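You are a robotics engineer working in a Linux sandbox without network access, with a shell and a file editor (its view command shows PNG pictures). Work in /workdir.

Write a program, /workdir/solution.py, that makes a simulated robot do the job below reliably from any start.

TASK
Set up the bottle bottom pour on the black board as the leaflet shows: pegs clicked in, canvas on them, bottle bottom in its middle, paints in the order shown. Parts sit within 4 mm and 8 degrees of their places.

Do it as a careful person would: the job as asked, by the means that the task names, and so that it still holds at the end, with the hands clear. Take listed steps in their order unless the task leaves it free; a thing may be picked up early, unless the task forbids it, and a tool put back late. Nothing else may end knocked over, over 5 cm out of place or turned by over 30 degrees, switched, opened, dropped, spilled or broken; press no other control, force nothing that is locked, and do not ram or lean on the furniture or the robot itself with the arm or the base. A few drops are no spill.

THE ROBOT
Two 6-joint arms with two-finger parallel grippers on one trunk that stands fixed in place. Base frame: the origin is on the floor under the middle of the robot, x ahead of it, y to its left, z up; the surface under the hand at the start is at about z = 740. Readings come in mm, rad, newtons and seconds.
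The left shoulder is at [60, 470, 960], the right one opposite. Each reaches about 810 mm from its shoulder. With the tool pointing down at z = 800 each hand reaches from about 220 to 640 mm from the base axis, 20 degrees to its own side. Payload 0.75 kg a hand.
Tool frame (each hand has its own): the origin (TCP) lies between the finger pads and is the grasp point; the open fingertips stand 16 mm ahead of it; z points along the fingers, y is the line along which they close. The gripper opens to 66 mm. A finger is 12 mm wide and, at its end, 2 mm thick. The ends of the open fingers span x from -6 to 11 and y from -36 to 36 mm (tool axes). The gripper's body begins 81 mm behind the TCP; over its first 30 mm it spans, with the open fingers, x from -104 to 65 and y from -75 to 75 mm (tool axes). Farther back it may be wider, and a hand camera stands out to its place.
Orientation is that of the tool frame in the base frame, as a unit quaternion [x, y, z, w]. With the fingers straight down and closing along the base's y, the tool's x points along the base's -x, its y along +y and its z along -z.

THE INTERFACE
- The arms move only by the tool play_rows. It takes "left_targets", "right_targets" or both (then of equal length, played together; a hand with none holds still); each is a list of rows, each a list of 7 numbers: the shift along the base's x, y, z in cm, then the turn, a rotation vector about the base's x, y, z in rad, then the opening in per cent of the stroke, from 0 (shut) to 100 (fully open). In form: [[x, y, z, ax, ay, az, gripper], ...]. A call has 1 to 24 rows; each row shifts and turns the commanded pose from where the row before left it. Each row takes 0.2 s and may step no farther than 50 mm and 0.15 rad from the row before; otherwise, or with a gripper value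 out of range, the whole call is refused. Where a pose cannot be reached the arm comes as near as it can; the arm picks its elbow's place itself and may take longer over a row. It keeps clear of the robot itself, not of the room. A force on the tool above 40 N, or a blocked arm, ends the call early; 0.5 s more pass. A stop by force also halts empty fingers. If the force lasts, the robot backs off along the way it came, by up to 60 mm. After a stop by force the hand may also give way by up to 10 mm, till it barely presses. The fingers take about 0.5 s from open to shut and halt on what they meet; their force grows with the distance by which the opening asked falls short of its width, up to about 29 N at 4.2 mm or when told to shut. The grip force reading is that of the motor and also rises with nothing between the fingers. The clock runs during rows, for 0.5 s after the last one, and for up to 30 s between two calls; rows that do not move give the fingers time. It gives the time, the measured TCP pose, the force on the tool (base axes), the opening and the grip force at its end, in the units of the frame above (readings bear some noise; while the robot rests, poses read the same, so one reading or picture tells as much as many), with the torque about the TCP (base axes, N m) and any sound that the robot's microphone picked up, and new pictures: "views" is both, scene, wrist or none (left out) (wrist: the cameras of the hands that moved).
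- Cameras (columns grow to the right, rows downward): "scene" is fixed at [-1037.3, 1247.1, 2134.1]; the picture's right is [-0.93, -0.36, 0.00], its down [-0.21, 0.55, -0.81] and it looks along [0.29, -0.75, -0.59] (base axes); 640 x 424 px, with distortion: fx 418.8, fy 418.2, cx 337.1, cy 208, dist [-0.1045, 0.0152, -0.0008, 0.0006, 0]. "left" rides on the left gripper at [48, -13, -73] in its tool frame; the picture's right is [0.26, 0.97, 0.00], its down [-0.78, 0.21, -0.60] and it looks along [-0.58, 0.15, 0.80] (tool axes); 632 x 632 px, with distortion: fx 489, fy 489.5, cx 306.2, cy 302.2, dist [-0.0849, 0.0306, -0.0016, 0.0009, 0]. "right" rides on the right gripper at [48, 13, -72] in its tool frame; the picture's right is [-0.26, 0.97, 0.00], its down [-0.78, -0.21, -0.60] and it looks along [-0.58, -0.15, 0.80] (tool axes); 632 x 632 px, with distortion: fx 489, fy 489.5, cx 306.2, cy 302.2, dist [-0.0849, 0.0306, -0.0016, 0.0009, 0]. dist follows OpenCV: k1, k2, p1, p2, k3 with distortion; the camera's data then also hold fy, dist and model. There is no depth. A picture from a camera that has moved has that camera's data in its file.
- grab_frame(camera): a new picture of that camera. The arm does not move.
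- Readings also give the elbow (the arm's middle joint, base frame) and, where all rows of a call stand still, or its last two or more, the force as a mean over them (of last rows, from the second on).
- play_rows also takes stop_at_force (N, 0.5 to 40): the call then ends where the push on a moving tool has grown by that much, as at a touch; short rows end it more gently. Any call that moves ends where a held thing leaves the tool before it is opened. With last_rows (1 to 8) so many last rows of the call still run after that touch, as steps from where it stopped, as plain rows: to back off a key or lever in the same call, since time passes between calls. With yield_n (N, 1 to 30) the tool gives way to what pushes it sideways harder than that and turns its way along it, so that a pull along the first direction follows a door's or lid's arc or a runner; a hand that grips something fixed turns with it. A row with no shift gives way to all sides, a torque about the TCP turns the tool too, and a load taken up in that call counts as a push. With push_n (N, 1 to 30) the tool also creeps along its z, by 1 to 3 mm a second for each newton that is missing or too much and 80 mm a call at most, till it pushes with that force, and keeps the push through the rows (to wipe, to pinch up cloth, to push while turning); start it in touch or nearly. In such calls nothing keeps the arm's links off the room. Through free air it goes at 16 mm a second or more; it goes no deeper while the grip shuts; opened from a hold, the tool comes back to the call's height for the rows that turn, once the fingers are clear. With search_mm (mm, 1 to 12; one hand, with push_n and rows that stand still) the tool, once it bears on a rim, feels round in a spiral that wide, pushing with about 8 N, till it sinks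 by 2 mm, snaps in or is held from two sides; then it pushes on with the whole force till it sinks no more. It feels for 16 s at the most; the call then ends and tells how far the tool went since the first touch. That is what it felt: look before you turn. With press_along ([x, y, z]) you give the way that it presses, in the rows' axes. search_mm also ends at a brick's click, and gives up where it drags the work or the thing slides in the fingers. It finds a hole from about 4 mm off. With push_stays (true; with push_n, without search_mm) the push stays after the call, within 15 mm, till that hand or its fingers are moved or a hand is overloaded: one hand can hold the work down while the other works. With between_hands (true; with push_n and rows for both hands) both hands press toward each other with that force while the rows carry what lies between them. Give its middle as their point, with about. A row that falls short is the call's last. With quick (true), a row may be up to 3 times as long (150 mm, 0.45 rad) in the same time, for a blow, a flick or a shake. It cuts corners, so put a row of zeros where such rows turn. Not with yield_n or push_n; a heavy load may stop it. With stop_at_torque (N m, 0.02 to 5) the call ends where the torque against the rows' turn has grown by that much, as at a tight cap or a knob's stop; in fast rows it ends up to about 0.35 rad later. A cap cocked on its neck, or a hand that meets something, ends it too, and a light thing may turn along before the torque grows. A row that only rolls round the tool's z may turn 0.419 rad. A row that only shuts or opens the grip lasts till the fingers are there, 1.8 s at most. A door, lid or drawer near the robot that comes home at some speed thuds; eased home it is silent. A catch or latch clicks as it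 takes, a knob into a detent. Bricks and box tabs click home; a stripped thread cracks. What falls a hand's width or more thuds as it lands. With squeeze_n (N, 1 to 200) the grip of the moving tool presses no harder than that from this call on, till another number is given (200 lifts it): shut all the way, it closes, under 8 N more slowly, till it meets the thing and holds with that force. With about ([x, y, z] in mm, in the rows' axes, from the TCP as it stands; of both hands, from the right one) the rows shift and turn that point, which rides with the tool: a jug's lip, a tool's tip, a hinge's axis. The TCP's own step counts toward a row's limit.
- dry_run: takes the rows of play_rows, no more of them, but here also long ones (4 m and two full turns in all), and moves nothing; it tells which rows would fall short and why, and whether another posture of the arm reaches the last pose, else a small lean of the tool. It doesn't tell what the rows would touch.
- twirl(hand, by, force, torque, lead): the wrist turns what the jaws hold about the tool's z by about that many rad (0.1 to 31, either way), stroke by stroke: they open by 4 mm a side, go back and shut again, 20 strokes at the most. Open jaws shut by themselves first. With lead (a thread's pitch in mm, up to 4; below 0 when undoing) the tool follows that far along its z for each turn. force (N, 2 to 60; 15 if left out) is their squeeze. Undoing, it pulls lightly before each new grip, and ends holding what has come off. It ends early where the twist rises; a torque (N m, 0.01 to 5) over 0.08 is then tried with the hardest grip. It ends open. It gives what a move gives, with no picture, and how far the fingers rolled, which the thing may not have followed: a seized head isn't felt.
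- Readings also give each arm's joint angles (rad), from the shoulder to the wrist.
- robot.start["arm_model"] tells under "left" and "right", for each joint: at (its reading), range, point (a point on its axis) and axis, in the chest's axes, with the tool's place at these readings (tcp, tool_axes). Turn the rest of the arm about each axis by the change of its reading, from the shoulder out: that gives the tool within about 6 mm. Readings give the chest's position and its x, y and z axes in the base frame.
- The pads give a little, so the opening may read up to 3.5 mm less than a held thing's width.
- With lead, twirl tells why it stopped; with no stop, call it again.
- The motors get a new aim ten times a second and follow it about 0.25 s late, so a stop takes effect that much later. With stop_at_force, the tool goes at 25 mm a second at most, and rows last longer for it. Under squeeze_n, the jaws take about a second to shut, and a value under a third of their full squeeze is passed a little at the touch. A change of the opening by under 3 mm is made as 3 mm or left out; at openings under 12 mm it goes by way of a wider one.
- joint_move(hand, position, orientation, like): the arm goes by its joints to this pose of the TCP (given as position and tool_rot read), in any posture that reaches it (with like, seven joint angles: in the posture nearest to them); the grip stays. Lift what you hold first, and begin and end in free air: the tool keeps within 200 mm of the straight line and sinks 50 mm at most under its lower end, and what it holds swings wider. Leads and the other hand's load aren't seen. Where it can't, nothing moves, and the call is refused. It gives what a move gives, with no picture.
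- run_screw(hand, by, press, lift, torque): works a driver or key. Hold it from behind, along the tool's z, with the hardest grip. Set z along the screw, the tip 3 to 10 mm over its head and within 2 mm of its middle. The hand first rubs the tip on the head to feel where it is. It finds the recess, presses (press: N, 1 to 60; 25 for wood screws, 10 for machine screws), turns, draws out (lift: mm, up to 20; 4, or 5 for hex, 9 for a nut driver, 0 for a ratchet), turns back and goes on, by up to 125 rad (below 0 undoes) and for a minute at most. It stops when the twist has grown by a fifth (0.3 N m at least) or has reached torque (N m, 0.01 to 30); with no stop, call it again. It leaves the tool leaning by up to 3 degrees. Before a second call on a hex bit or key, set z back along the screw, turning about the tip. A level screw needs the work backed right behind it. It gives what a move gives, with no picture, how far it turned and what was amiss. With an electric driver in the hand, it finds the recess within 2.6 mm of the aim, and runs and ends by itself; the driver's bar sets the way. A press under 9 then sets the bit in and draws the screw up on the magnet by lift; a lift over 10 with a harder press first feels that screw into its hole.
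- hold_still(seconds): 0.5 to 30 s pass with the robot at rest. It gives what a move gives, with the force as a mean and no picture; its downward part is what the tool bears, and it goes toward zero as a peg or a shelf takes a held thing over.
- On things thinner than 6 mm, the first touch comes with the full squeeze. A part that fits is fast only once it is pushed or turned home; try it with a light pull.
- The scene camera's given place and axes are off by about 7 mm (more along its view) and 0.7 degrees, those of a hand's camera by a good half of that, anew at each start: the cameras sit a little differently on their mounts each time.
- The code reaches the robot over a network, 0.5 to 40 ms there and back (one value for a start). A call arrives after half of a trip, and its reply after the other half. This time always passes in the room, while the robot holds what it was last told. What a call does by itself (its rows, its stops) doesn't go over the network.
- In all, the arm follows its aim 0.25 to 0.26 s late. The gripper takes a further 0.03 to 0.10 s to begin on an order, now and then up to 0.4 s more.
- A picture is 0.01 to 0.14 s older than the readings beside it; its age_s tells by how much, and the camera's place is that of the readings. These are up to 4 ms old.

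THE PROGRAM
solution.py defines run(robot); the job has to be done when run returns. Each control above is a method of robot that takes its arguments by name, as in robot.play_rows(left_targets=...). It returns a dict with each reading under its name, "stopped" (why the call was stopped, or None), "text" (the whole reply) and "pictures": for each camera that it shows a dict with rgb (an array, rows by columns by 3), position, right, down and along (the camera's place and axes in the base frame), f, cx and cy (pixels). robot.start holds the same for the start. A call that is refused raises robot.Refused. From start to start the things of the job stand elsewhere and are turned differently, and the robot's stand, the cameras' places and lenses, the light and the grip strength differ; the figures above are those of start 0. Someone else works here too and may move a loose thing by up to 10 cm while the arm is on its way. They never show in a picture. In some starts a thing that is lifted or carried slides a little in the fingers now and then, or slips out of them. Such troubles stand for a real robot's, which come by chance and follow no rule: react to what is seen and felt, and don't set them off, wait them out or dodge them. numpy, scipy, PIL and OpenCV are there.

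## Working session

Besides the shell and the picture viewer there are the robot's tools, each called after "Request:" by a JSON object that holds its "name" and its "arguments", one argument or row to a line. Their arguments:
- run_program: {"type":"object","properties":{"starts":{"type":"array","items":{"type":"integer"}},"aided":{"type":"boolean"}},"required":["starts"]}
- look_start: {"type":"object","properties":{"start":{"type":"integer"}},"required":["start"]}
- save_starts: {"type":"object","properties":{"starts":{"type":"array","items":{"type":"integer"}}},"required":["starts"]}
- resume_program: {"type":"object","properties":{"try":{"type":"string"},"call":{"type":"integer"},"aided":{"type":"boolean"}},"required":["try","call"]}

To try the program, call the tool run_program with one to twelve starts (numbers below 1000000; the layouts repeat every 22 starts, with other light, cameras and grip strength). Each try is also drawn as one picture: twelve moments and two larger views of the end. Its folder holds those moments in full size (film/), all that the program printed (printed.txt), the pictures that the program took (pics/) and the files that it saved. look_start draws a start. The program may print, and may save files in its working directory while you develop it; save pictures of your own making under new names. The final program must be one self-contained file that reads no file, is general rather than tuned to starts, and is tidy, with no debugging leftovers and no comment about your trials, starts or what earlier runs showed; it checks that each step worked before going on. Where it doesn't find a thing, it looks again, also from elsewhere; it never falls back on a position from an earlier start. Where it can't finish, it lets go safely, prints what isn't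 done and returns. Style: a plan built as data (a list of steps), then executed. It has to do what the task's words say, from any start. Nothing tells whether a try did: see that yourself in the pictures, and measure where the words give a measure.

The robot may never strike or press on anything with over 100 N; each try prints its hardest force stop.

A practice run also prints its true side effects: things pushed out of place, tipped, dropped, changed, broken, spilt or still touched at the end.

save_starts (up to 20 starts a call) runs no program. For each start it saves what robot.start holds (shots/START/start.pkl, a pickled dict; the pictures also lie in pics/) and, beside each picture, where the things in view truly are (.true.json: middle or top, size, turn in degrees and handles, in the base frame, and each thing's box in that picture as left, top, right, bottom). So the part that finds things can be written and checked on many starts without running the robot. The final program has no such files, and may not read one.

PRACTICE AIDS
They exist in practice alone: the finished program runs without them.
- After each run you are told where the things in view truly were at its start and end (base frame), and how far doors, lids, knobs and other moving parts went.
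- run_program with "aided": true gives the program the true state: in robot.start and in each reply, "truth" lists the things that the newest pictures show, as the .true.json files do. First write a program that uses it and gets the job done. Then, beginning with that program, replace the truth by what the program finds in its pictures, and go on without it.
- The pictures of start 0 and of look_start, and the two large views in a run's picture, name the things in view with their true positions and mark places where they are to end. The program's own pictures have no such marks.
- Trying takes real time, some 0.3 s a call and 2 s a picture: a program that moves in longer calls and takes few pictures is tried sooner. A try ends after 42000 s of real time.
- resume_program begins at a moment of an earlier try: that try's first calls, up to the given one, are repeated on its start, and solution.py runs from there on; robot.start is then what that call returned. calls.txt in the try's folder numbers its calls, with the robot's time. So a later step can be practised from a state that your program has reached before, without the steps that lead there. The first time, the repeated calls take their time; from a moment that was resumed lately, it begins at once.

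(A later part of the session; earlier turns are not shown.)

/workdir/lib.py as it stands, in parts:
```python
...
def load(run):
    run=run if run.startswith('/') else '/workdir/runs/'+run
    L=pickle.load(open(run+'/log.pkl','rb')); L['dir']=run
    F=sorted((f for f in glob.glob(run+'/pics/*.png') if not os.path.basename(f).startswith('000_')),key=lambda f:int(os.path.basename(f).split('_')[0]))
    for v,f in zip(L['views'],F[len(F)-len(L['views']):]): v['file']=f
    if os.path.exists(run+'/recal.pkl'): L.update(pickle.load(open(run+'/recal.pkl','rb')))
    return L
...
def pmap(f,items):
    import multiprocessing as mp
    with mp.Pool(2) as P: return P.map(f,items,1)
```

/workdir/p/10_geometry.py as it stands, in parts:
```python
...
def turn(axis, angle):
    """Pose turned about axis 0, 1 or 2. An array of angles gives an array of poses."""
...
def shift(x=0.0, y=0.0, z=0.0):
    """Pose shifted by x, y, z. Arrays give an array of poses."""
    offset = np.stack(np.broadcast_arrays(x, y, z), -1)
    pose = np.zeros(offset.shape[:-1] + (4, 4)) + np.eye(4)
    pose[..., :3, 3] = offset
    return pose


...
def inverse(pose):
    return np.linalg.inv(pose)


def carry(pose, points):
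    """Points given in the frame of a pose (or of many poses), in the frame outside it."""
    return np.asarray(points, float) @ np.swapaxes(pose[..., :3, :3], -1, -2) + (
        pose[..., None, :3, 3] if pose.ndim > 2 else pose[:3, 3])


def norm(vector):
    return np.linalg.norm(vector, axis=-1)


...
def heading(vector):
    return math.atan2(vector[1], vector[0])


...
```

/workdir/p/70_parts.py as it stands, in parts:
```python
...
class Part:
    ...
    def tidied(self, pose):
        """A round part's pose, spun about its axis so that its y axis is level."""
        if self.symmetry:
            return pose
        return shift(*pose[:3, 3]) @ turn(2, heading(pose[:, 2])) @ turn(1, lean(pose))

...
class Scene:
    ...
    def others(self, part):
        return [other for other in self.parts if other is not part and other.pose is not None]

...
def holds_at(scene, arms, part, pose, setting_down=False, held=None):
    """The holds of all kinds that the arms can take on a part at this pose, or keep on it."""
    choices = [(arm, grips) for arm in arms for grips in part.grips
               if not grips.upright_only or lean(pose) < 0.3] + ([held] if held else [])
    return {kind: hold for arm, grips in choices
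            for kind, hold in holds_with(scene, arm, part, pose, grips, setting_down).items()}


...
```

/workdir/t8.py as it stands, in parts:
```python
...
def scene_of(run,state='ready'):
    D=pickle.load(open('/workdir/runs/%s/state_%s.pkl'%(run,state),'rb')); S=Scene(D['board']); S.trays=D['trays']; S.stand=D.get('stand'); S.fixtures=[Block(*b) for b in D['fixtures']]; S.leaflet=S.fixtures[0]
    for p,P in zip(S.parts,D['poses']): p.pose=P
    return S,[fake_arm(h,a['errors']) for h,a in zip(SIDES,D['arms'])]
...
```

```bash
cd /workdir && cat p/70_parts.py
```

```text
# ------------------------------------------------------------------------------ the parts

PAD_X = 2.5


@dataclass(eq=False)
class Grips:
    """Tool poses in a part's frame at which the fingers, opened so far, shut on the same width.

    Grips of the same kind leave the part lying alike in the hand.
    """
    width: float
    opening: float
    tools: np.ndarray
    costs: np.ndarray
    kinds: np.ndarray = None
    upright_only: bool = False


def grips_across(width, opening, tilts, heights, bites, azimuths=(0,), cost=0.0, upright_only=False):
    """Grips across a round part: the point bite mm behind the fingertips lies on its axis.

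    Seen end-on, a part without marks on its top shows nothing of how it slides; such grips cost more.
    """
    tilt, height, bite, azimuth, roll = grid(rad(tilts), heights, bites, rad(azimuths), (0, math.pi))
    tools = shift(z=height) @ pointing(azimuth, tilt, roll) @ shift(-PAD_X, 0, bite - FINGERTIP)
    costs = cost + abs(height - heights[0]) / 10 + abs(bite - bites[0]) / 3
    if len(azimuths) == 1:
        sight = np.arccos(abs(tools[:, 2, :3] @ unit(np.array([45, 0, -82]))))
        costs += 22 * np.clip(rad(28) - sight, 0, None)
    return Grips(width, opening, tools, costs, upright_only=upright_only)


def grips_by_ends(length, opening, bites, cost):
    bite, roll = grid(bites, (-math.pi / 2, math.pi / 2))
    tools = pointing(0, math.pi / 2, roll) @ shift(-PAD_X, 0, bite - FINGERTIP)
    return Grips(length, opening, tools, cost + abs(bite - bites[0]) / 3)


def grips_by_edge(level_tools, asides):
    """Grips on the faces of the canvas, the hand pitched just enough to clear what lies below."""
    kind, pitch = grid(np.arange(len(level_tools)), rad(np.arange(14, 42, 2)))
    tools = level_tools[kind] @ turn(0, pitch * np.sign(level_tools[kind, 2, 1]))
    return Grips(17, 36, tools, 12 * (pitch - pitch[0]) + abs(asides[kind]) / 40, kinds=kind)


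class Part:
    """A thing to be set in place: its shape, its last known pose, how it is found and held.

    A part without symmetry is round. attitudes lists the tilts in which it can be put down on the
    way, with their costs. An outline counts as found with least_share of it and least_hits points.
    """
    symmetry, attitudes, squeeze, tolerance = 0, [], 200, 2.3
    least_share, least_hits, doubt = 0.55, 40, 0.15

    def __init__(self, name):
        self.name, self.pose, self.whereabouts = name, None, AHEAD

    def lose(self, pose):
        """Forgets the pose, but for where to begin the search."""
        self.pose, self.whereabouts = None, np.minimum(pose[:3, 3], [math.inf, math.inf, BOARD_TOP + 35])

    def tidied(self, pose):
        """A round part's pose, spun about its axis so that its y axis is level."""
        if self.symmetry:
            return pose
        return shift(*pose[:3, 3]) @ turn(2, heading(pose[:, 2])) @ turn(1, lean(pose))

    def spun_like(self, pose, other):
        """A round part's pose, spun about its axis so that it comes nearest to another."""
        if self.symmetry:
            return pose
        m = inverse(pose) @ other
        return pose @ turn(2, math.atan2(m[1, 0] - m[0, 1], m[0, 0] + m[1, 1]))

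    def spins(self, pose):
        """Turns about its own axis that leave the part looking the same, and their costs."""
        count = self.symmetry or 45
        if self.symmetry or abs(pose[2, 2]) > 0.9:
            return np.arange(count) * 2 * math.pi / count, np.zeros(count)
        spins = rad(np.arange(-50, 51, 10))
        return spins, 3 * abs(spins)

    def hanging(self, grip):
        """What a grip becomes once the part is lifted."""
        return grip

    def keeping(self, grips, grip):
        """The grips in which the part can be set down from this one."""
        return Grips(grips.width, grips.opening, grip[None], np.zeros(1))

    def miss(self, goal):
        """How far the part lies from a pose, and by what angle it is turned from it."""
        error = inverse(goal) @ self.pose
        spin = wrap(heading(error[:, 0]), 2 * math.pi / self.symmetry) if self.symmetry else 0
        return norm(error[:3, 3]), math.hypot(lean(error), spin)

    def seated(self, goal, slack):
        distance, angle = self.miss(goal)
        return distance < self.tolerance + slack and angle < rad(5 + slack)

    def fit(self, views, pose, freedom, spans, floor=-math.inf):
        fit = fit_outline(views, self.shape.outline, pose, freedom, spans, self.layer, self.contrast, floor)
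        fit.pose = self.spun_like(fit.pose, pose)
        return fit

    def credible(self, views, fit):
        return fit.share > self.least_share and fit.hits > self.least_hits

    def find(self, scene, views, centre, reach):
        """Fits of everything within reach of a place that the views show to be like this part."""
        fits = []
        for near, poses in self.guesses(views, lambda step: scene.surface(self, centre, reach, step)):
            tries = [self.fit(near, pose, [5] * 3 + [self.doubt] * 3, (5, 3, 2, 1.5, 1.2), scene.floor(pose))
                     for pose in poses]
            fits += [fit for fit in tries if self.credible(near, fit)]
        return fits


class Peg(Part):
    shape, layer, contrast = PEG, staticmethod(red_light), 10
    least_share, least_hits, doubt = 0.45, 25, 0.3
    attitudes, clicked, pressed = [(rad(90), 0.0)], False, False
    grips = [grips_across(19, 27, [0, 15, 30, 34, 38, 42, 46, 50, 54, 58, 65, 75, 90, 105, 120, 130,
                                   140, 150, 165, 180], [6, 10], [6, 3.5]),
             grips_by_ends(35, 43, [6, 3.5], 1.0),
             grips_across(19, 23, range(50, 131, 5), [6, 0], [3], cost=3.0),
             grips_across(8, 15, [90, 105, 120, 135, 150], [-14.5], [4, 2], cost=4.0)]
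    thumb = grips_across(0, 0, [0, 10, 20], [PEG.top], [0])

    def in_hole(self, goal):
        distance, angle = self.miss(goal)
        return distance < 8 and angle < 0.25

    def seated(self, goal, slack):
        return self.clicked and self.in_hole(goal)

    def guesses(self, views, surface):
        for spot in spots(views, redness, 90, surface(3) + 11 * Z, 7):
            near = showing(views, spot)
            poses = [*lying(spot, rad(95), 12), shift(*spot), shift(*spot) @ DOWNWARD]
            poses = seek_outline(near, PEG.outline, poses, offsets_within(9, 3, (-6, 0, 6)), redness, 2.5, 25)
            reverse = [shift(*pose[:3, 2] * 10) @ pose @ turn(0, math.pi) for pose in poses[:3]]
            yield near, poses[:3] + reverse + [pose for pose in poses[3:] if lean(pose) < 0.1]


class Pot(Part):
    layer, contrast, squeeze, least_hits, tolerance = staticmethod(colours), 14, 12, 50, 3.6
    attitudes = [(0, 0.0), (rad(83), 2.0)]
    grips = [grips_across(47, 56, [0, 10, 20, 30], [22], [12], upright_only=True),
             grips_across(47, 53, [38, 44, 47, 50, 54, 58, 62, 66, 70], [22], [7], cost=0.5, upright_only=True),
             grips_across(42, 55, [34, 38, 42, 46, 50, 54, 58, 65, 75, 90, 105, 120, 130, 140, 150],
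                          [4, 8], [12], cost=0.3)]

    def __init__(self, paint):
        super().__init__(f'{paint} paint')
        self.paint, self.shape = PAINTS[paint], PLAIN_POT if paint == 'white' else POT

    def credible(self, views, fit):
        spine = [(0, 0, z) for z in (-20, -10, 0)] if lean(fit.pose) > 1 else circle(9, 5, POT.top)
        return super().credible(views, fit) and vote(views, *self.paint, carry(fit.pose, spine)).mean() > 0.4

    def guesses(self, views, surface):
        for height, upright in ((50, True), (21, False)):
            for spot in spots(views, *self.paint, surface(5) + height * Z, 6, span=9):
                near = showing(views, spot)
                poses = [shift(*spot - POT.top * Z)] if upright else lying(spot, rad(83), 16)
                offsets = offsets_within(12, 4, (-11, -4, 2, 8) if upright else (-1, 6))
                yield near, seek_outline(near, self.shape.outline, poses, offsets, colours, 3, 14)[:3]


class BottleBottom(Part):
    shape, layer, contrast, squeeze, symmetry, least_share = DOME, staticmethod(darkness), 25, 5, 5, 0.6
    attitudes = [(0, 0.0)]
    grips = [grips_across(57, STROKE, [0, 10, 20, 30, 40], [-5, -3], [4.5], range(0, 72, 12))]

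    def guesses(self, views, surface):
        for spot in spots(views, blueness, 30, surface(6) + 17.5 * Z, 4):
            near = showing(views, spot)
            poses = shift(*spot - 5 * Z) @ turn(2, rad(np.arange(0, 72, 9)))
            offsets = offsets_within(12, 2, (-4.5, 0, 4.5))
            yield near, seek_outline(near, DOME.outline, poses, offsets, darkness, 3, 20)[:2]


class Canvas(Part):
    """It is taken by its faces at an edge. Lifted, it lines up with the fingers and hangs aslant."""
    shape, layer, contrast, symmetry = CANVAS, staticmethod(colours), 14, 4
    least_hits, doubt = 70, 0.1
    asides, rolls = grid([0, -24, 24, -36, 36], rad([-90, 90]))
    grips = [grips_by_edge(shift(8 - CANVAS.half[0], asides) @ pointing(0, math.pi / 2, rolls), asides)]

    def hanging(self, grip):
        return grip @ turn(0, math.asin(grip[2, 2]) * np.sign(grip[2, 1]))

    def keeping(self, grips, grip):
        return grips_by_edge(grip[None], np.zeros(1))

    def guesses(self, views, surface):
        for level in (TABLE + 50, TABLE + 35, TABLE + 18):
            for spot in spots(views, brightness, 120, surface(25) * [1, 1, 0] + (level + CANVAS.top) * Z, 2):
                near = showing(views, spot, 6)
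                yield near, scan(near, CANVAS.outline, spot - CANVAS.top * Z, 150,
                                 rad(np.arange(0, 90, 10)), colours, 14)


# ------------------------------------------------------------------------------ the scene

class Scene:
    """What is known of the table: the boards, the leaflet and the parts."""

    def __init__(self, board):
        self.board, self.leaflet, self.stand, self.trays, self.fixtures = board, None, None, [], []
        self.pegs = [Peg(f'peg {k + 1}') for k in range(len(HOLES))]
        self.canvas, self.dome = Canvas('canvas'), BottleBottom('bottle bottom')
        self.pots = {paint: Pot(paint) for paint in PAINTS}
        self.parts = [*self.pegs, self.canvas, self.dome, *self.pots.values()]

    def add_leaflet(self, leaflet):
        self.leaflet = Block(leaflet @ SHEET @ shift(z=-60), (213, 153, 62))
        self.fixtures.append(self.leaflet)

    def add_stand(self):
        """The canvas lies on a cross on its tray, which has a rack at its other end."""
        tray = min(self.trays, key=lambda pose: norm(pose[:3, 3] - self.canvas.pose[:3, 3]))
        side = np.sign(carry(inverse(tray), self.canvas.pose[:3, 3])[0])
        self.stand = tray @ shift(50 * side, 0, 15)
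        self.fixtures += [Block(self.stand, (81, 10, 19)), Block(self.stand, (10, 81, 19)),
                          Block(tray @ shift(-113 * side, 0, 6), (13.5, 85, 10.5))]

    def move_board(self, pose):
        """The board takes along what stands on it."""
        for part in self.others(None):
            if self.heights(part.pose[:3, 3]) > BOARD_TOP - 1:
                part.pose = pose @ inverse(self.board) @ part.pose
        self.board = pose

    def grounds(self):
        thickness = BOARD_TOP - TABLE
        return [TABLETOP, Block(self.board @ shift(0, 2, -thickness), (BOARD_HALF, BOARD_HALF, thickness)),
                *map(TRAY.block, self.trays)]

    def others(self, part):
        return [other for other in self.parts if other is not part and other.pose is not None]

    def things(self, without=None):
        return [PLATFORM, *self.fixtures] + [part.shape.block(part.pose) for part in self.others(without)]

    def blocks(self):
        return self.grounds() + self.things()

    def heights(self, points, part=None):
        """Heights of what a part would rest on at these points."""
        supports = self.grounds()
        if part is self.dome and self.canvas.pose is not None:
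            supports.append(CANVAS.block(self.canvas.pose))
        return np.max([np.where(block.distance(points * [1, 1, 0] + block.pose[2, 3] * Z) < 0,
                                block.pose[2, 3] + block.half[2], TABLE) for block in supports], 0)

    def vacant(self, part, points):
        """Whether the middle of a part could be at these points, for all the other things."""
        blocks = [self.leaflet] + [other.shape.block(other.pose) for other in self.others(part)]
        return np.min([block.distance(points) for block in blocks], 0) > 0.4 * part.shape.top

    def surface(self, part, centre, reach, step):
        """A grid on the ground where a part may lie; NaN where the room is taken."""
        points = level_grid(centre, reach, step)
        points[..., 2] = self.heights(points, part)
        if part is not self.canvas:
            points[~self.vacant(part, points + min(part.shape.radius, part.shape.top) * Z)] = np.nan
        return points

    def floor(self, pose):
        """The level below which nothing shows of a part that is sunk into the board."""
        sunk = lean(pose) < 0.4 and self.heights(pose[:3, 3]) > BOARD_TOP - 1
        return BOARD_TOP + 1 if sunk else -math.inf

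    def rested(self, part, pose):
        """A measured pose, set down on the ground where it lies within a hair of it."""
        gap = clearance(carry(pose, part.shape.balls()[:, :3])[None], 0, self.grounds())[0]
        return shift(z=-gap) @ pose if abs(gap) < 3.5 else pose

    def free_spots(self, part):
        """Points on flat ground, well within the area that the boards span, with room for a part."""
        corners = np.vstack([carry(block.pose, np.stack(grid([-1, 1], [-1, 1], [0]), 1) * block.half)
                             for block in self.grounds()[1:]])
        spots = np.stack(grid(np.arange(280, 700, 12.0), np.arange(-420, 421, 12.0), [1]), 1)
        spots = spots[(spots @ ConvexHull(corners[:, :2]).equations.T).max(1) < -35]
        heights = self.heights(spots[:, None] + circle(part.shape.top + 2, 12))
        spots[:, 2] = heights[:, 0]
        pits = carry(self.board, SOCKETS + HOLES)
        pit_radii = np.array([22] * len(SOCKETS) + [5] * len(HOLES))
        room = clearance(spots[:, None] + np.outer([10, 25, 40], Z), 0, self.things(part))
        return spots[(np.ptp(heights, axis=1) < 1) & (room > part.shape.radius + 12)
                     & (norm(spots[:, None] - pits) > pit_radii + part.shape.top + 4).all(1)]


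# ------------------------------------------------------------------------------ planning holds

HOVER = 45.0
# Where nothing else will do, the padded model of the hand may reach this far into a thing.
BRUSH = -1.5


@dataclass
class Hold:
    """How an arm holds a part at some pose, and the way by which the hand comes and goes.

    hover and lifted are the joint readings at the far end of that way, without and with the part.
    """
    arm: Arm
    grips: Grips
    pose: np.ndarray
    tool: np.ndarray
    way: np.ndarray
    hover: np.ndarray
    lifted: np.ndarray
    cost: float


def awkwardness(q):
    """Cost of postures near a stretched elbow, a straight wrist or an end stop."""
    to_stop = np.minimum(q - JOINT_RANGES[0], JOINT_RANGES[1] - q).min(-1)
    return (12 * np.clip(0.95 - q[..., 2], 0, 1) ** 2 + 25 * np.clip(0.55 - abs(q[..., 4]), 0, 1) ** 2
            + 4 * np.clip(0.25 - to_stop, 0, 1) + 0.1 * abs(q[..., 3]))


def holds_with(scene, arm, part, pose, grips, setting_down):
    """The best hold of each kind that an arm can take with these grips on a part at this pose."""
    spins, spin_costs = part.spins(pose)
    spin, grip = grid(np.arange(len(spins)), np.arange(len(grips.tools)))
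    poses = pose @ turn(2, spins[spin])
    tools = poses @ grips.tools[grip]
    downward = tools[:, 2, 2] < -0.2
    spin, grip, poses, tools = spin[downward], grip[downward], poses[downward], tools[downward]
    backward = -tools[:, :3, 2]
    ways = [0 * backward + Z, backward, unit(backward * [1, 1, 0] + 0.15 * Z)]
    ways = ways[2:] if part is scene.canvas else ways[:1] if setting_down else ways
    hand, body = hand_balls(grips.opening), carry(pose, part.shape.balls()[::2, :3])
    grounds, things, best = scene.grounds(), scene.things(part), {}
    for way, bend in itertools.product(ways, (1, -1)):
        q = np.array([arm.solve(shift(*(way * away).T) @ tools, bend) for away in (0, HOVER / 3, HOVER)])
        sag = 2 * CANVAS.radius * backward[:, 2]
        lifted = arm.solve(shift(z=sag + 22) @ tools, bend) if part is scene.canvas else q[-1]
        fine = np.flatnonzero(abs(np.diff([*q, lifted], axis=0)).max((0, 2), initial=0) < 0.6)
        beside = [clearance(carry(tools[fine], hand[:, :3]) + away * way[fine, None], hand[:, 3],
                            [part.shape.block(pose)]) for away in (0, 8, 16, 28)]
        fine = fine[np.min(beside, 0) > np.minimum(beside[0], 1) + BRUSH]
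        above_ground = arm.room(q[0, fine], grounds, hand)
        fine, above_ground = fine[above_ground > BRUSH], above_ground[above_ground > BRUSH]
        rooms = [arm.room(step[fine], things + grounds * (k > 0), hand) for k, step in enumerate(q)]
        if not setting_down and part is not scene.canvas:
            rooms += [clearance(body + away * way[fine, None], 0, things + grounds) + 3
                      for away in (HOVER / 3, HOVER)]
        room = np.min(rooms, 0)
        costs = (awkwardness(q[:, fine]).max(0) + spin_costs[spin[fine]] + grips.costs[grip[fine]] / 2
                 + 0.25 * np.clip(10 - np.minimum(room, above_ground + 10), 0, None)
                 + 3 * np.clip(1.2 - np.minimum(room, above_ground + 0.5), 0, None)
                 + 0.5 * (1 - way[fine, 2]) + 0.6 * (1 + tools[fine, 2, 2])
                 + 1.5 * arm.discouragement(tools[fine]))
        for k, cost in zip(fine[room > BRUSH], costs[room > BRUSH]):
            kind = (arm, grips, grip[k] if grips.kinds is None else grips.kinds[grip[k]])
            if kind not in best or cost < best[kind].cost:
                best[kind] = Hold(arm, grips, poses[k], tools[k], way[k], q[-1, k], lifted[k], cost)
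    return best


def holds_at(scene, arms, part, pose, setting_down=False, held=None):
    """The holds of all kinds that the arms can take on a part at this pose, or keep on it."""
    choices = [(arm, grips) for arm in arms for grips in part.grips
               if not grips.upright_only or lean(pose) < 0.3] + ([held] if held else [])
    return {kind: hold for arm, grips in choices
            for kind, hold in holds_with(scene, arm, part, pose, grips, setting_down).items()}


def cheapest_pair(firsts, seconds):
    """Of two sets of holds, the pair of one kind that costs least: cost, first and second."""
    pairs = [(hold.cost + seconds[kind].cost, hold, seconds[kind])
             for kind, hold in firsts.items() if kind in seconds]
    return min(pairs, key=lambda pair: pair[0], default=(math.inf, None, None))


def stopovers(scene, part, arms):
    """Poses at which a part can rest within easy reach of these arms, with what they cost."""
    spots = scene.free_spots(part)
    strain = np.max([abs(norm(spots[:, :2] - arm.foot[:2, 3]) - 440) for arm in arms], 0)
    strain -= np.minimum(clearance(spots[:, None] + 25 * Z, 0, scene.things(part)), 90)
    while len(spots):
        spot = spots[strain.argmin()]
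        for tilt, cost in part.attitudes:
            for pose in lying(np.zeros(3), tilt, 12 if tilt else 1):
                lowest = carry(pose, part.shape.balls()[:, :3])[:, 2].min()
                yield shift(*spot - lowest * Z) @ pose, cost
        apart = norm(spots - spot) > 40
        spots, strain = spots[apart], strain[apart]


def plan_move(scene, arms, part, goal, held=None, regrip=False):
    """The next move of a part, to its goal or to a stop on the way: the holds at its two ends.

    held gives the arm and its grip if the part is in the hand already; regrip asks for a new one.
    """
    sources = ({(*held, 0): Hold(*held, None, held[0].tool, Z, None, None, 0.0)} if held
               else holds_at(scene, arms, part, part.tidied(part.pose)))
    targets = holds_at(scene, arms, part, goal, True, None if regrip and part.attitudes else held)
    if not sources or not targets:
        raise Stuck(f'no hand can {"set down" if sources else "take"} the {part.name}')
    least, *best = cheapest_pair(sources, targets)
    ends = [min(holds.values(), key=lambda hold: hold.cost) for holds in (sources, targets)]
    bound = ends[0].cost + ends[1].cost + 4
    arms = [arm for arm in arms if arm in (ends[0].arm, ends[1].arm)]
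    for count, (pose, cost) in enumerate(stopovers(scene, part, arms) if part.attitudes else []):
        if least < bound + count / 20 or count > 150:
            break
        between = holds_at(scene, arms, part, pose, True, held)
        there, *pair = cheapest_pair(sources, between)
        anew = {kind: hold for kind, hold in between.items() if kind[:2] != held}
        total = there + min(cheapest_pair(anew, targets)[0], 30) + cost + 1
        if total < least:
            least, best = total, pair
    if best[0] is None:
        raise Stuck(f'there is no way to bring the {part.name} to its place')
    return best
```

```bash
cd /workdir && cat p/80_lookout.py p/90_run.py p/60_calibrate.py; cat t15.py t16.py t8.py t3.py
```

```text
# ------------------------------------------------------------------------------ looking

MIDDLE = np.array([480, 0, TABLE])
# Rounds of views over the left half of the table, mirrored for the right half: the x and y looked
# at, and the tilt and azimuth of the camera in degrees.
SURVEY = [[(370, 220, 8, 0), (370, 450, 8, 0), (620, 450, 22, 0), (620, 220, 22, 0), (480, 340, 40, 0),
           (480, 340, 40, -80), (480, 340, 40, 70), (450, 30, 20, -50)],
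          [(280, 100, 12, -90), (270, 340, 15, -90), (400, 620, 15, 30), (650, 600, 30, 20),
           (730, 340, 35, -10), (640, 60, 30, -40), (520, 250, 30, -40), (480, 420, 25, 140)]]


class Lookout:
    """Moves the arms about, one at a time, and keeps the scene up to date with their cameras."""

    def __init__(self, robot):
        self.arms = [Arm(robot, hand) for hand in SIDES]
        self.scene, self.parked, self.surveyed = None, set(), False
        self.board_state = 'known'

    def blocks(self):
        return self.scene.blocks() if self.surveyed else UNKNOWN

    def park(self, arm):
        if arm not in self.parked:
            arm.travel(arm.solve(shift(330, arm.foot[1, 3], 1010) @ pointing(0, 0.3), 1), self.blocks())
            self.parked.add(arm)

    def go(self, arm, q):
        for other in self.arms:
            if other is not arm:
                self.park(other)
        self.parked.discard(arm)
        arm.travel(q, self.blocks())

    def view(self, arm, target, distances, azimuths, tilts):
        """A list with a picture of the target from the handiest of these directions, if any will do."""
        q = arm.easiest(arm.viewpoints(target, distances, azimuths, tilts), self.blocks() + UNKNOWN[:1])
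        if q is None:
            return []
        arm.grip(STROKE)
        self.go(arm, q)
        return [arm.photograph()]

    def look_around(self, target, distance, count):
        """Pictures of a place from several sides, taken by the arm that is nearer or at work."""
        arm = min((arm for arm in self.arms if not len(arm.load)),
                  key=lambda arm: norm(target[:2] - arm.foot[:2, 3]) + 150 * (arm in self.parked))
        views = []
        for swing, tilts in ((-55, (25, 35)), (55, (25, 35)), (0, (8, 15, 25)), (180, (15, 25)), (0, (45, 55))):
            if len(views) < count:
                azimuths = arm.azimuth_of(target) + rad(swing + np.array([-15, 0, 15]))
                views += self.view(arm, target, [distance, 1.2 * distance], azimuths, rad(tilts))
        return views

    def find_board(self, arm):
        """Seeks the black board ahead. Returns its rough pose and a sighting of it."""
        for offset, tilt in itertools.product(((0, 0), (0, -110), (0, 110), (110, 0)), (15, 28)):
            target = AHEAD + [*offset, 0]
            for view in self.view(arm, target, [430, 400], [arm.azimuth_of(target)], rad([tilt])):
                fit = board_as_seen(view, shift(*target), math.pi)
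                if fit:
                    return on_level(fit.pose, BOARD_TOP), sighting(arm, view, fit)
        raise Trouble('the black board is not to be seen')

    def calibrate(self):
        """Both arms look at the board from many postures, which tells their errors and its pose."""
        for arm in self.arms:
            self.park(arm)
        board, first = self.find_board(self.arms[0])
        sightings = {arm: [] for arm in self.arms}
        sightings[self.arms[0]].append(first)
        for arm in self.arms:
            for q in varied_postures(arm, board[:3, 3], 13, UNKNOWN):
                self.go(arm, q)
                view = arm.photograph()
                fit = board_as_seen(view, board, rad(10))
                if fit:
                    sightings[arm].append(sighting(arm, view, fit))
                    if len(sightings[arm]) in (3, 6):
                        board, _ = calibrate(self.arms, sightings, board)
            board, misses = calibrate(self.arms, sightings, board)
            if len(sightings[arm]) < 7 or np.median(misses) > 0.003:
                raise Trouble(f'the {arm.hand} arm could not be calibrated')
        self.scene = Scene(board)

    def sweep(self, places):
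        views = []
        for arm in sorted(self.arms, key=lambda arm: arm in self.parked):
            side = SIDES[arm.hand]
            for x, y, tilt, azimuth in places:
                views += self.view(arm, np.array([x, y * side, TABLE + 10]), [370, 400],
                                   rad(azimuth * side + np.array([-10, 10])), rad([tilt]))
        return views

    def claim(self, part, fits):
        """Gives a part the best of these fits that no other part stands in the way of."""
        fits = [fit for fit in fits if self.scene.vacant(part, fit.pose[:3, 3])]
        if fits:
            part.pose = self.scene.rested(part, best_fit(fits).pose)
        return bool(fits)

    def survey(self):
        """Finds the trays and all parts, with more pictures for as long as something is missing."""
        scene, views = self.scene, []
        for places in SURVEY:
            views += self.sweep(places)
            scene.trays = find_trays(views)
            for part in scene.parts:
                if part.pose is None:
                    self.claim(part, part.find(self.scene, views, MIDDLE, 700))
            if len(scene.trays) == 2 and all(part.pose is not None for part in scene.parts):
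                break
        if len(scene.trays) < 2 or scene.canvas.pose is None:
            raise Trouble('the wooden boards or the canvas are not to be seen')
        scene.add_stand()
        self.surveyed = True

    def read_leaflet(self):
        """Finds the leaflet and returns the order of the paints that it shows."""
        views = []
        for distance, (x, y), tilt in ((480, (760, 0), 60), (420, (760, -120), 55), (420, (760, 120), 55)):
            for arm in sorted(self.arms, key=lambda arm: arm in self.parked):
                azimuths = rad(np.array([-15, -25]) * SIDES[arm.hand])
                views += self.view(arm, np.array([x, y, 850]), [distance], azimuths, rad([tilt]))
            fit = find_leaflet(views)
            order = fit and paint_order(views, fit.pose)
            if order:
                self.scene.add_leaflet(fit.pose)
                return order
        raise Trouble('the leaflet cannot be read')

    def locate(self, part):
        """Finds a lost part: close to where it was last seen, then farther and farther around."""
        views = []
        for distance, reach, count in ((210 + part.shape.radius, 50, 2), (380, 170, 3)):
            views += self.look_around(part.whereabouts, distance, count)
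            if self.claim(part, part.find(self.scene, views, part.whereabouts, reach)):
                return
        for places in SURVEY:
            views += self.sweep(places)
            if self.claim(part, part.find(self.scene, views, MIDDLE, 700)):
                return
        raise Stuck(f'the {part.name} is nowhere to be seen')

    def confirm(self, part, views, pose):
        """Gives a part the pose at which the views show it, which has to be close to this one.

        A hand that comes for the canvas sees it edge-on, and so shifts it only if it has to.
        """
        for scale in (0.15, 1) if part is self.scene.canvas and len(views) == 1 else (1,):
            freedom = [4 * scale, 4 * scale, 0.7, 0.1 * scale, 0.1 * scale, 0.15 * scale ** 2]
            fit = part.fit(views, pose, freedom, (5, 3, 2, 1.2, 1.2), self.scene.floor(pose))
            if fit.share > 0.68:
                break
        astray = norm(difference(fit.pose, pose)[:3]) > 5.5 + part.shape.radius / 15
        if fit.share < 0.6 or fit.hits < 12 or astray:
            part.lose(pose)
            raise Trouble(f'the {part.name} is not where it was thought to be')
        part.pose = self.scene.rested(part, fit.pose)

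    def track_board(self, views, covers=()):
        """Follows the board by what the views show of its markings."""
        scene = self.scene
        fit = fit_markings(views, scene.board, [2, 2, 0, 0, 0, 0.005], (3, 2, 1.2), [*scene.things(), *covers])
        if fit.in_sight >= 25 and fit.share > 0.6:
            scene.move_board(fit.pose)
        elif fit.in_sight >= 25 and fit.share < 0.4 and self.board_state == 'known':
            self.board_state = 'lost'
            raise Trouble('the black board is not where it was thought to be')

    def locate_board(self):
        scene = self.scene
        views = self.look_around(scene.board[:3, 3], 400, 3)
        yaws = heading(scene.board[:, 0]) + rad(np.arange(-40, 41, 2.5))
        guesses = [scene.board] + [seek_markings(view, scene.board, yaws) for view in views]
        fit = best_fit(fit_markings(views, on_level(guess, BOARD_TOP), [20, 20, 0, 0, 0, 0.1], (7, 5, 3, 1.5, 1.5), [])
                       for guess in guesses)
        if fit.share < 0.35:
            raise Trouble('the black board is not to be seen')
        scene.move_board(fit.pose)
        self.board_state = 'just seen'


# ------------------------------------------------------------------------------ the job

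def make_plan(scene, paints):
    return [*(Step(peg, shift(*hole + 6.5 * Z), Worker.plug_in) for peg, hole in zip(scene.pegs, HOLES)),
            Step(scene.canvas, shift(*SQUARE_MIDDLE + 33 * Z), Worker.lay_down),
            Step(scene.dome, shift(*SQUARE_MIDDLE + 54.5 * Z), Worker.set_down),
            *(Step(scene.pots[paint], shift(*socket + 13.5 * Z), Worker.set_down)
              for paint, socket in zip(paints, SOCKETS))]


def report(trouble):
    print(f'Trying again: {trouble}.')


def persist(action):
    """Gives an action three tries."""
    for _ in range(2):
        try:
            return action()
        except Trouble as trouble:
            report(trouble)
    return action()


def run(robot):
    worker, plan = Worker(robot), []
    try:
        persist(worker.calibrate)
        paints = persist(worker.read_leaflet)
        persist(worker.survey)
        plan = make_plan(worker.scene, paints)
        worker.execute(plan)
    except Trouble as trouble:
        print(f'Giving up: {trouble}.')
    worker.retire()
    undone = [step.part.name for step in plan if not worker.in_place(step)]
    if plan and not undone:
        print('The pour is set up.')
    else:
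        print(f'Not in place: {", ".join(undone) or "all parts"}.')
# ------------------------------------------------------------------------------ calibration

PLATFORM = Block(shift(-115, 0, 790), (300, 700, 45))
TABLETOP = Block(shift(500, 0, TABLE - 200), (900, 1200, 200))
# Until the things have been found, the hands keep above them and short of the table's back.
UNKNOWN = [Block(shift(500, 0, 620), (900, 1200, 200)), Block(shift(940, 0, 900), (300, 900, 130)),
           PLATFORM]
AHEAD = np.array([470, 0, BOARD_TOP])


def calibrate(arms, sightings, board):
    """Fits the errors of the arms and the board's pose to sightings of the board.

    An arm's sighting holds its joint readings, some marked points and the directions in which its
    camera saw them. Returns the board's pose and the miss of each sighting, in rad.
    """
    size = len(ARM_ERRORS)

    def apply(values):
        for k, arm in enumerate(arms):
            arm.errors = values[k * size:(k + 1) * size] * ARM_ERRORS
        return displaced(board, np.r_[values[-3:-1] * 10, 0, 0, 0, values[-1] / 20])

    def misses(values):
        pose = apply(values)
        return np.concatenate([
            unit(np.einsum('nij,nkj->nki', (inverse(arm.tool_at(q) @ arm.mount) @ pose)[:, :3],
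                           np.insert(points, 3, 1, 2))) - rays for arm, q, points, rays in stacks])

    stacks = [(arm, *map(np.array, zip(*sightings[arm]))) for arm in arms if sightings[arm]]
    start = np.concatenate([arm.errors / ARM_ERRORS for arm in arms] + [np.zeros(3)])
    values = least_squares(lambda v: np.r_[misses(v).ravel() / 0.0015, v[:-3]], start,
                           loss='soft_l1', f_scale=2).x
    return apply(values), norm(misses(values)).mean(1)


def sighting(arm, view, fit):
    points = fit.points[np.linspace(0, len(fit.points) - 1, 12).astype(int)]
    return arm.q, points, unit(carry(inverse(view.pose) @ fit.pose, points))


def varied_postures(arm, target, count, blocks):
    """Postures that look at the target and differ as much as can be, in a handy order."""
    azimuths = arm.azimuth_of(target) + rad([-70, -35, 0, 35, 70, 140, -140])
    options = arm.viewpoints(target, [230, 300, 370], azimuths, rad([12, 28, 42]))
    options = options[(abs(options[:, 3]) < 1.9) & (abs(options[:, 5]) < 2.8)
                      & (options[:, 2] > 0.7) & (abs(options[:, 4]) > 0.35)]
    options = options[np.random.default_rng(0).permutation(len(options))[:600]]
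    options = options[arm.room(options, blocks) > 45]
    chosen, apart = [], np.full(len(options), np.inf)
    while len(options) and len(chosen) < count:
        chosen.append(options[apart.argmax()])
        apart = np.minimum(apart, norm((options - chosen[-1]) * [2, 1.5, 1.5, 0.8, 1, 0.5]))
    while chosen:
        yield chosen.pop(int(np.argmin(abs(np.array(chosen) - arm.q) @ JOINT_COST)))


from t8 import *
S,A=scene_of('036_start64','peg_3'); L=load('036_start64'); p=S.pegs[3]
print([ (t['centre'],t['yaw'],t['tilt']) for t in L['views'][81]['truth'] if 'peg' in t['name']], S.leaflet.pose[:3,3], S.canvas.pose[:3,3])
F=p.find(S,[view_of(L,L['views'][k]) for k in (80,81)],p.pose[:3,3],100); P=p.tidied(best_fit(F).pose); print(P); p.pose=P
def best(): 
    H=holds_at(S,A,p,P); return [(h.grips.width,round(180-np.degrees(lean(h.tool))),round(h.cost,1)) for h in sorted(H.values(),key=lambda h:h.cost)[:3]]
print('as is',best()); C=S.canvas.pose
for d in ((55,0),(-55,0),(0,55),(0,-55)): S.canvas.pose=shift(*d)@C; print(d,best())
S.canvas.pose=None; print('no canvas',best()); S.canvas.pose=C
F=S.fixtures; S.fixtures=F[1:]; print('no leaflet',best())
"""Monte Carlo: parts moved by 3-10 cm; which cannot be taken, and what would help"""
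from t8 import *
def one(run):
    run=os.path.basename(run); S,A=scene_of(run); rng=np.random.default_rng(int(run[-2:])); out=[]; n=0
    if S.canvas.pose is None: return 0,[]
    order=S.pegs+[S.canvas,S.dome]+[S.pots[p] for p in('navy','white','turquoise','green','yellow')]
    for p in order:
        if p is not S.canvas and p.pose is not None:
            P0=p.pose; k=0; low=P0[2,3]-S.heights(P0[:3,3])
            for _ in range(40):
                a=rng.uniform(0,6.3); d=rng.uniform(40,100); P=displaced(P0,np.array([d*np.cos(a),d*np.sin(a),0,0,0,rng.normal()*0.3]))
                P[2,3]=S.heights(P[:3,3])+low; pts=carry(P,p.shape.balls()[:,:3])
                if np.ptp(S.heights(pts))>1 or clearance(pts[None],0,S.things(p))[0]<6 or S.heights(P[:3,3])>760: continue
                k+=1; n+=1; p.pose=P; H=holds_at(S,A,p,p.tidied(P))
                if not H: out.append((run,p.name,P))
                if k==3: break
        if p is not S.canvas: p.pose=None
    return n,out
if __name__=='__main__':
    R=pmap(one,runs('035_*')+runs('036_*')[:10]); bad=sum([r[1] for r in R],[]); print(sum(r[0] for r in R),len(bad)); pickle.dump(bad,open('bad.pkl','wb'))
    for r,n,P in bad: print(r[-2:],n,P[:3,3].round(),round(np.degrees(lean(P))))
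from lib import *
def scene_of(run,state='ready'):
    D=pickle.load(open('/workdir/runs/%s/state_%s.pkl'%(run,state),'rb')); S=Scene(D['board']); S.trays=D['trays']; S.stand=D.get('stand'); S.fixtures=[Block(*b) for b in D['fixtures']]; S.leaflet=S.fixtures[0]
    for p,P in zip(S.parts,D['poses']): p.pose=P
    return S,[fake_arm(h,a['errors']) for h,a in zip(SIDES,D['arms'])]
if __name__=='__main__':
  for s in (53,58):
    run='035_start%d'%s; L=load(run); S,_=scene_of(run); V=views_of(L,'survey')[:16]; p=S.pots['white']
    pts=S.surface(p,MIDDLE,700,5)+21*Z; votes=cv2.GaussianBlur(vote(V,*p.paint,pts),(0,0),2)
    sp=spots(V,*p.paint,pts,30); print(np.c_[sp,clearance(sp[:,None],0,S.things())].round().astype(int).tolist())
    cv2.imwrite('v/%s.png'%'ab'[s==58],cv2.resize((votes*255).astype(np.uint8),None,fx=2.5,fy=2.5))
  cv2.imwrite('v/a.png',np.hstack([cv2.imread('v/a.png'),cv2.imread('v/b.png')]))
from world import *
def one(run):
    S,arms=world(run); o=run[-2:]+' '; t0=time.time()
    goals=[S.board@shift(*h)@shift(z=6.5) for h in HOLES]+[S.board@shift(*SQUARE_MIDDLE)@shift(z=32.5),S.board@shift(*SQUARE_MIDDLE)@shift(z=53.5)]+[S.board@shift(*s)@shift(z=13) for s in SOCKETS]
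    order=S.pegs+[S.canvas,S.dome]+[S.pots[p] for p in('navy','white','turquoise','green','yellow')]
    for p,g in zip(order,goals):
        o+='|'+p.name[0]
        for k in range(4):
            try: a,b=plan_move(S,arms,p,g)
            except Trouble as e: o+=' '+str(e)[:16]; break
            o+=' %s%d:%.0f,%.0f'%(a.arm.hand[0].upper(),p.grips.index(a.grips),a.cost,b.cost); p.pose=b.pose
            if norm(b.pose[:3,3]-g[:3,3])<1: break
        p.pose=g
    return o+' %.0fs'%(time.time()-t0)
for o in pmap(one,good()): print(o)
```

```bash
cd /workdir && cat build.sh res.sh; cat d/full.py; ./build.sh >/dev/null; (OMP_NUM_THREADS=1 nohup python t3.py > t3.out 2>&1 &); cat lib.py | head -80
```

```text
#!/bin/bash
# build.sh [dev files...]: solution.py = p/*.py + dev files
cd /workdir; cat p/*.py > solution.py; for f in "$@"; do cat d/$f.py >> solution.py; done; python -m py_compile solution.py && wc -l solution.py
#!/bin/bash
# res.sh RUN STATE dev...: solution.py that restores a checkpoint
cd /workdir; r=$1; s=$2; shift 2; ./build.sh log "$@" >/dev/null
python - <<PY
import base64,pickle
b=open('runs/$r/state_$s.pkl','rb').read()
open('solution.py','a').write("\nSTATE = pickle.loads(base64.b64decode(%r))\n"%base64.b64encode(b))
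print('call',pickle.loads(b)['n'])
PY
_Worker, _run = Worker, run
def wrap_tag(cls, name, tag, after=None):
    f = getattr(cls, name)
    def g(w, *a):
        w.arms[0].robot.tag = tag; t = _time.time(); r = f(w, *a)
        if after: after(w, r, *a)
        return r
    setattr(cls, name, g)
wrap_tag(Lookout, 'calibrate', 'cal'); wrap_tag(Lookout, 'read_leaflet', 'leaflet', lambda w, r: setattr(w, 'order', r))
def _ready(w, r):
    for p in w.scene.parts: say(p.name, p.pose is not None and (p.pose[:3, 3], np.degrees(lean(p.pose)).round()))
    checkpoint(w, 'ready')
wrap_tag(Lookout, 'survey', 'survey', _ready)
DONE = set()
def _done(w, r, step):
    if step.part.name not in DONE:
        DONE.add(step.part.name); say('miss', np.round(step.part.miss(w.scene.board @ step.place), 2)); checkpoint(w, step.part.name)
wrap_tag(Worker, 'work_on', 'work', _done)
def run(robot):
    global Worker
    robot = Spy(robot); W = []; init = _Worker.__init__
    def keep(w, r):
        init(w, r); W.append(w)
        if 'STATE' in globals():
            restore(w, STATE); w.calibrate = w.survey = lambda: None; w.read_leaflet = lambda: w.order
    _Worker.__init__ = keep
    try: _run(robot)
    except Exception: say(traceback.format_exc()); print(traceback.format_exc()[-400:])
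    finally:
        w = W[0]; say('END', _time.process_time()); robot.save(moves=MOVES, errors={a.hand: a.errors for a in w.arms}, board=w.scene and w.scene.board)
import glob,pickle,sys,json,os,time
for _f in sorted(glob.glob('/workdir/p/*.py')): exec(compile(open(_f).read(),_f,'exec'))
np.set_printoptions(precision=2, suppress=True, linewidth=200)
def runs(n): return sorted(glob.glob(f'/workdir/runs/{n}'))
def load(run):
    run=run if run.startswith('/') else '/workdir/runs/'+run
    L=pickle.load(open(run+'/log.pkl','rb')); L['dir']=run
    F=sorted((f for f in glob.glob(run+'/pics/*.png') if not os.path.basename(f).startswith('000_')),key=lambda f:int(os.path.basename(f).split('_')[0]))
    for v,f in zip(L['views'],F[len(F)-len(L['views']):]): v['file']=f
    if os.path.exists(run+'/recal.pkl'): L.update(pickle.load(open(run+'/recal.pkl','rb')))
    return L
def fake_arm(hand,errors):
    a=Arm.__new__(Arm); a.hand=hand; a.foot=shift(*SHOULDERS[hand]); a.errors=errors; a.load=np.zeros((0,4)); a.opening=66.; a.failures=[]; return a
def view_of(L,v,final=True):
    a=fake_arm(v['hand'],L['errors'][v['hand']] if final else v['errors'])
    f=v['file']
    w=View(dict(v['meta'],rgb=cv2.imread(f)[...,::-1]),a.tool_at(v['q']),a.mount,v['gap']); w.hand=v['hand']; w.file=f; return w
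def views_of(L,tag,hand=None): return [view_of(L,v) for v in L['views'] if v['tag']==tag and hand in (None,v['hand'])]
def tile(ims,cols,scale=1,out='v/a.png'):
    ims=[cv2.resize(np.ascontiguousarray(i),None,fx=scale,fy=scale,interpolation=cv2.INTER_AREA if scale<1 else cv2.INTER_CUBIC) if scale!=1 else i for i in ims]
    h=max(i.shape[0] for i in ims); w=max(i.shape[1] for i in ims); o=np.zeros((-(-len(ims)//cols)*h,cols*w,3),np.uint8)
    for k,i in enumerate(ims):
        i=np.nan_to_num(i).clip(0,255).astype(np.uint8); i=i if i.ndim==3 else np.dstack([i]*3)
        o[k//cols*h:k//cols*h+i.shape[0],k%cols*w:k%cols*w+i.shape[1]]=i
    cv2.imwrite('/workdir/'+out,o[...,::-1])
def dots(im,px,col=(0,255,0),r=1):
    for u in px:
        if np.isfinite(u).all() and abs(u).max()<5000: cv2.circle(im,tuple(np.round(u*8).astype(int)),r*4,col,-1,cv2.LINE_AA,3)
    return im
def colour(rgb): return rgb
def truths(L):
    T={}
    for t in list(L['start'].get('truth') or [])+[t for v in L['views'] for t in (v['truth'] or [])]:
        k=(t['name'],)+tuple(t['centre'])
        if not any(o[0]==k[0] and norm(np.subtract(o[1:],k[1:]))<8 for o in T): T[k]=t
    B=[t for t in T.values() if 'black' in t['name']][0]
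    A=L['board']@inverse(shift(B['centre'][0],B['centre'][1],761)@turn(2,rad(B['yaw'])))
    return [dict(t,at=carry(A,t['centre']),yw=rad(t['yaw'])+heading(A[:,0])) for t in T.values()]
def plane(view,pose,w,h,res,gridstep=None):
    x,y=np.meshgrid(np.arange(-w,w,res),np.arange(h,-h,-res)); im=np.nan_to_num(view.read(colour,carry(pose,np.stack([x,y,0*x],-1)))).clip(0,255).astype(np.uint8)
    return gridded(im,w,h,res,gridstep) if gridstep else im
def gridded(im,w,h,res,g):
    im=np.ascontiguousarray(np.nan_to_num(im).clip(0,255).astype(np.uint8))
    for a in np.arange(-(w//g)*g,w,g):
        for b in np.arange(-(h//g)*g,h,g): cv2.circle(im,(round((a+w)/res),round((h-b)/res)),2 if a%(5*g)==0 and b%(5*g)==0 else 1,(255,0,255) if a==0 or b==0 else (0,200,0),-1)
    return im
def surveys(): return [r for r in runs('01[012]_*') if not r.endswith('start40')]
def tpose(t): return shift(*t['at'])@turn(2,t['yw'])@turn(1,rad(t['tilt']))
def pmap(f,items):
    import multiprocessing as mp
    with mp.Pool(2) as P: return P.map(f,items,1)
```

```bash
cd /workdir && cat > t19.py <<'E'
from t8 import *
def setup(run,name,P):
    S,A=scene_of(run); order=S.pegs+[S.canvas,S.dome]+[S.pots[p] for p in('navy','white','turquoise','green','yellow')]
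    for p in order:
        if p.name==name: break
        if p is not S.canvas: p.pose=None
    p.pose=P; return S,A,p
def one(c):
    S,A,p=setup(*c); P=p.tidied(p.pose); C=S.canvas.pose
    def best(): 
        H=holds_at(S,A,p,P); return '%2.0f'%min(h.cost for h in H.values()) if H else ' -'
    C=C@turn(2,-round(heading(C[:,0])/(math.pi/2))*math.pi/2)
    o='%s %s rel %s now %s '%(c[0][-2:],c[1],carry(inverse(C),P[:3,3])[:2].round(),best())
    for n,d in zip(('+x','-x','+y','-y'),((1,0),(-1,0),(0,1),(0,-1))):
        o+=' |'+n
        for s in (25,40,55): S.canvas.pose=C@shift(d[0]*s,d[1]*s); o+=' '+best()
    S.canvas.pose=None; o+=' |none '+best(); S.canvas.pose=C
    for q in S.others(p):
        if q is not S.canvas and norm((q.pose-P)[:3,3])<150:
            Q,q.pose=q.pose,None; o+=' |%s %s'%(q.name,best()); q.pose=Q
    return o
if __name__=='__main__':
    for o in pmap(one,pickle.load(open('bad.pkl','rb'))): print(o)
E
sleep 420; cat t3.out; OMP_NUM_THREADS=1 timeout 150 python t19.py
```

```text
(no output)
```

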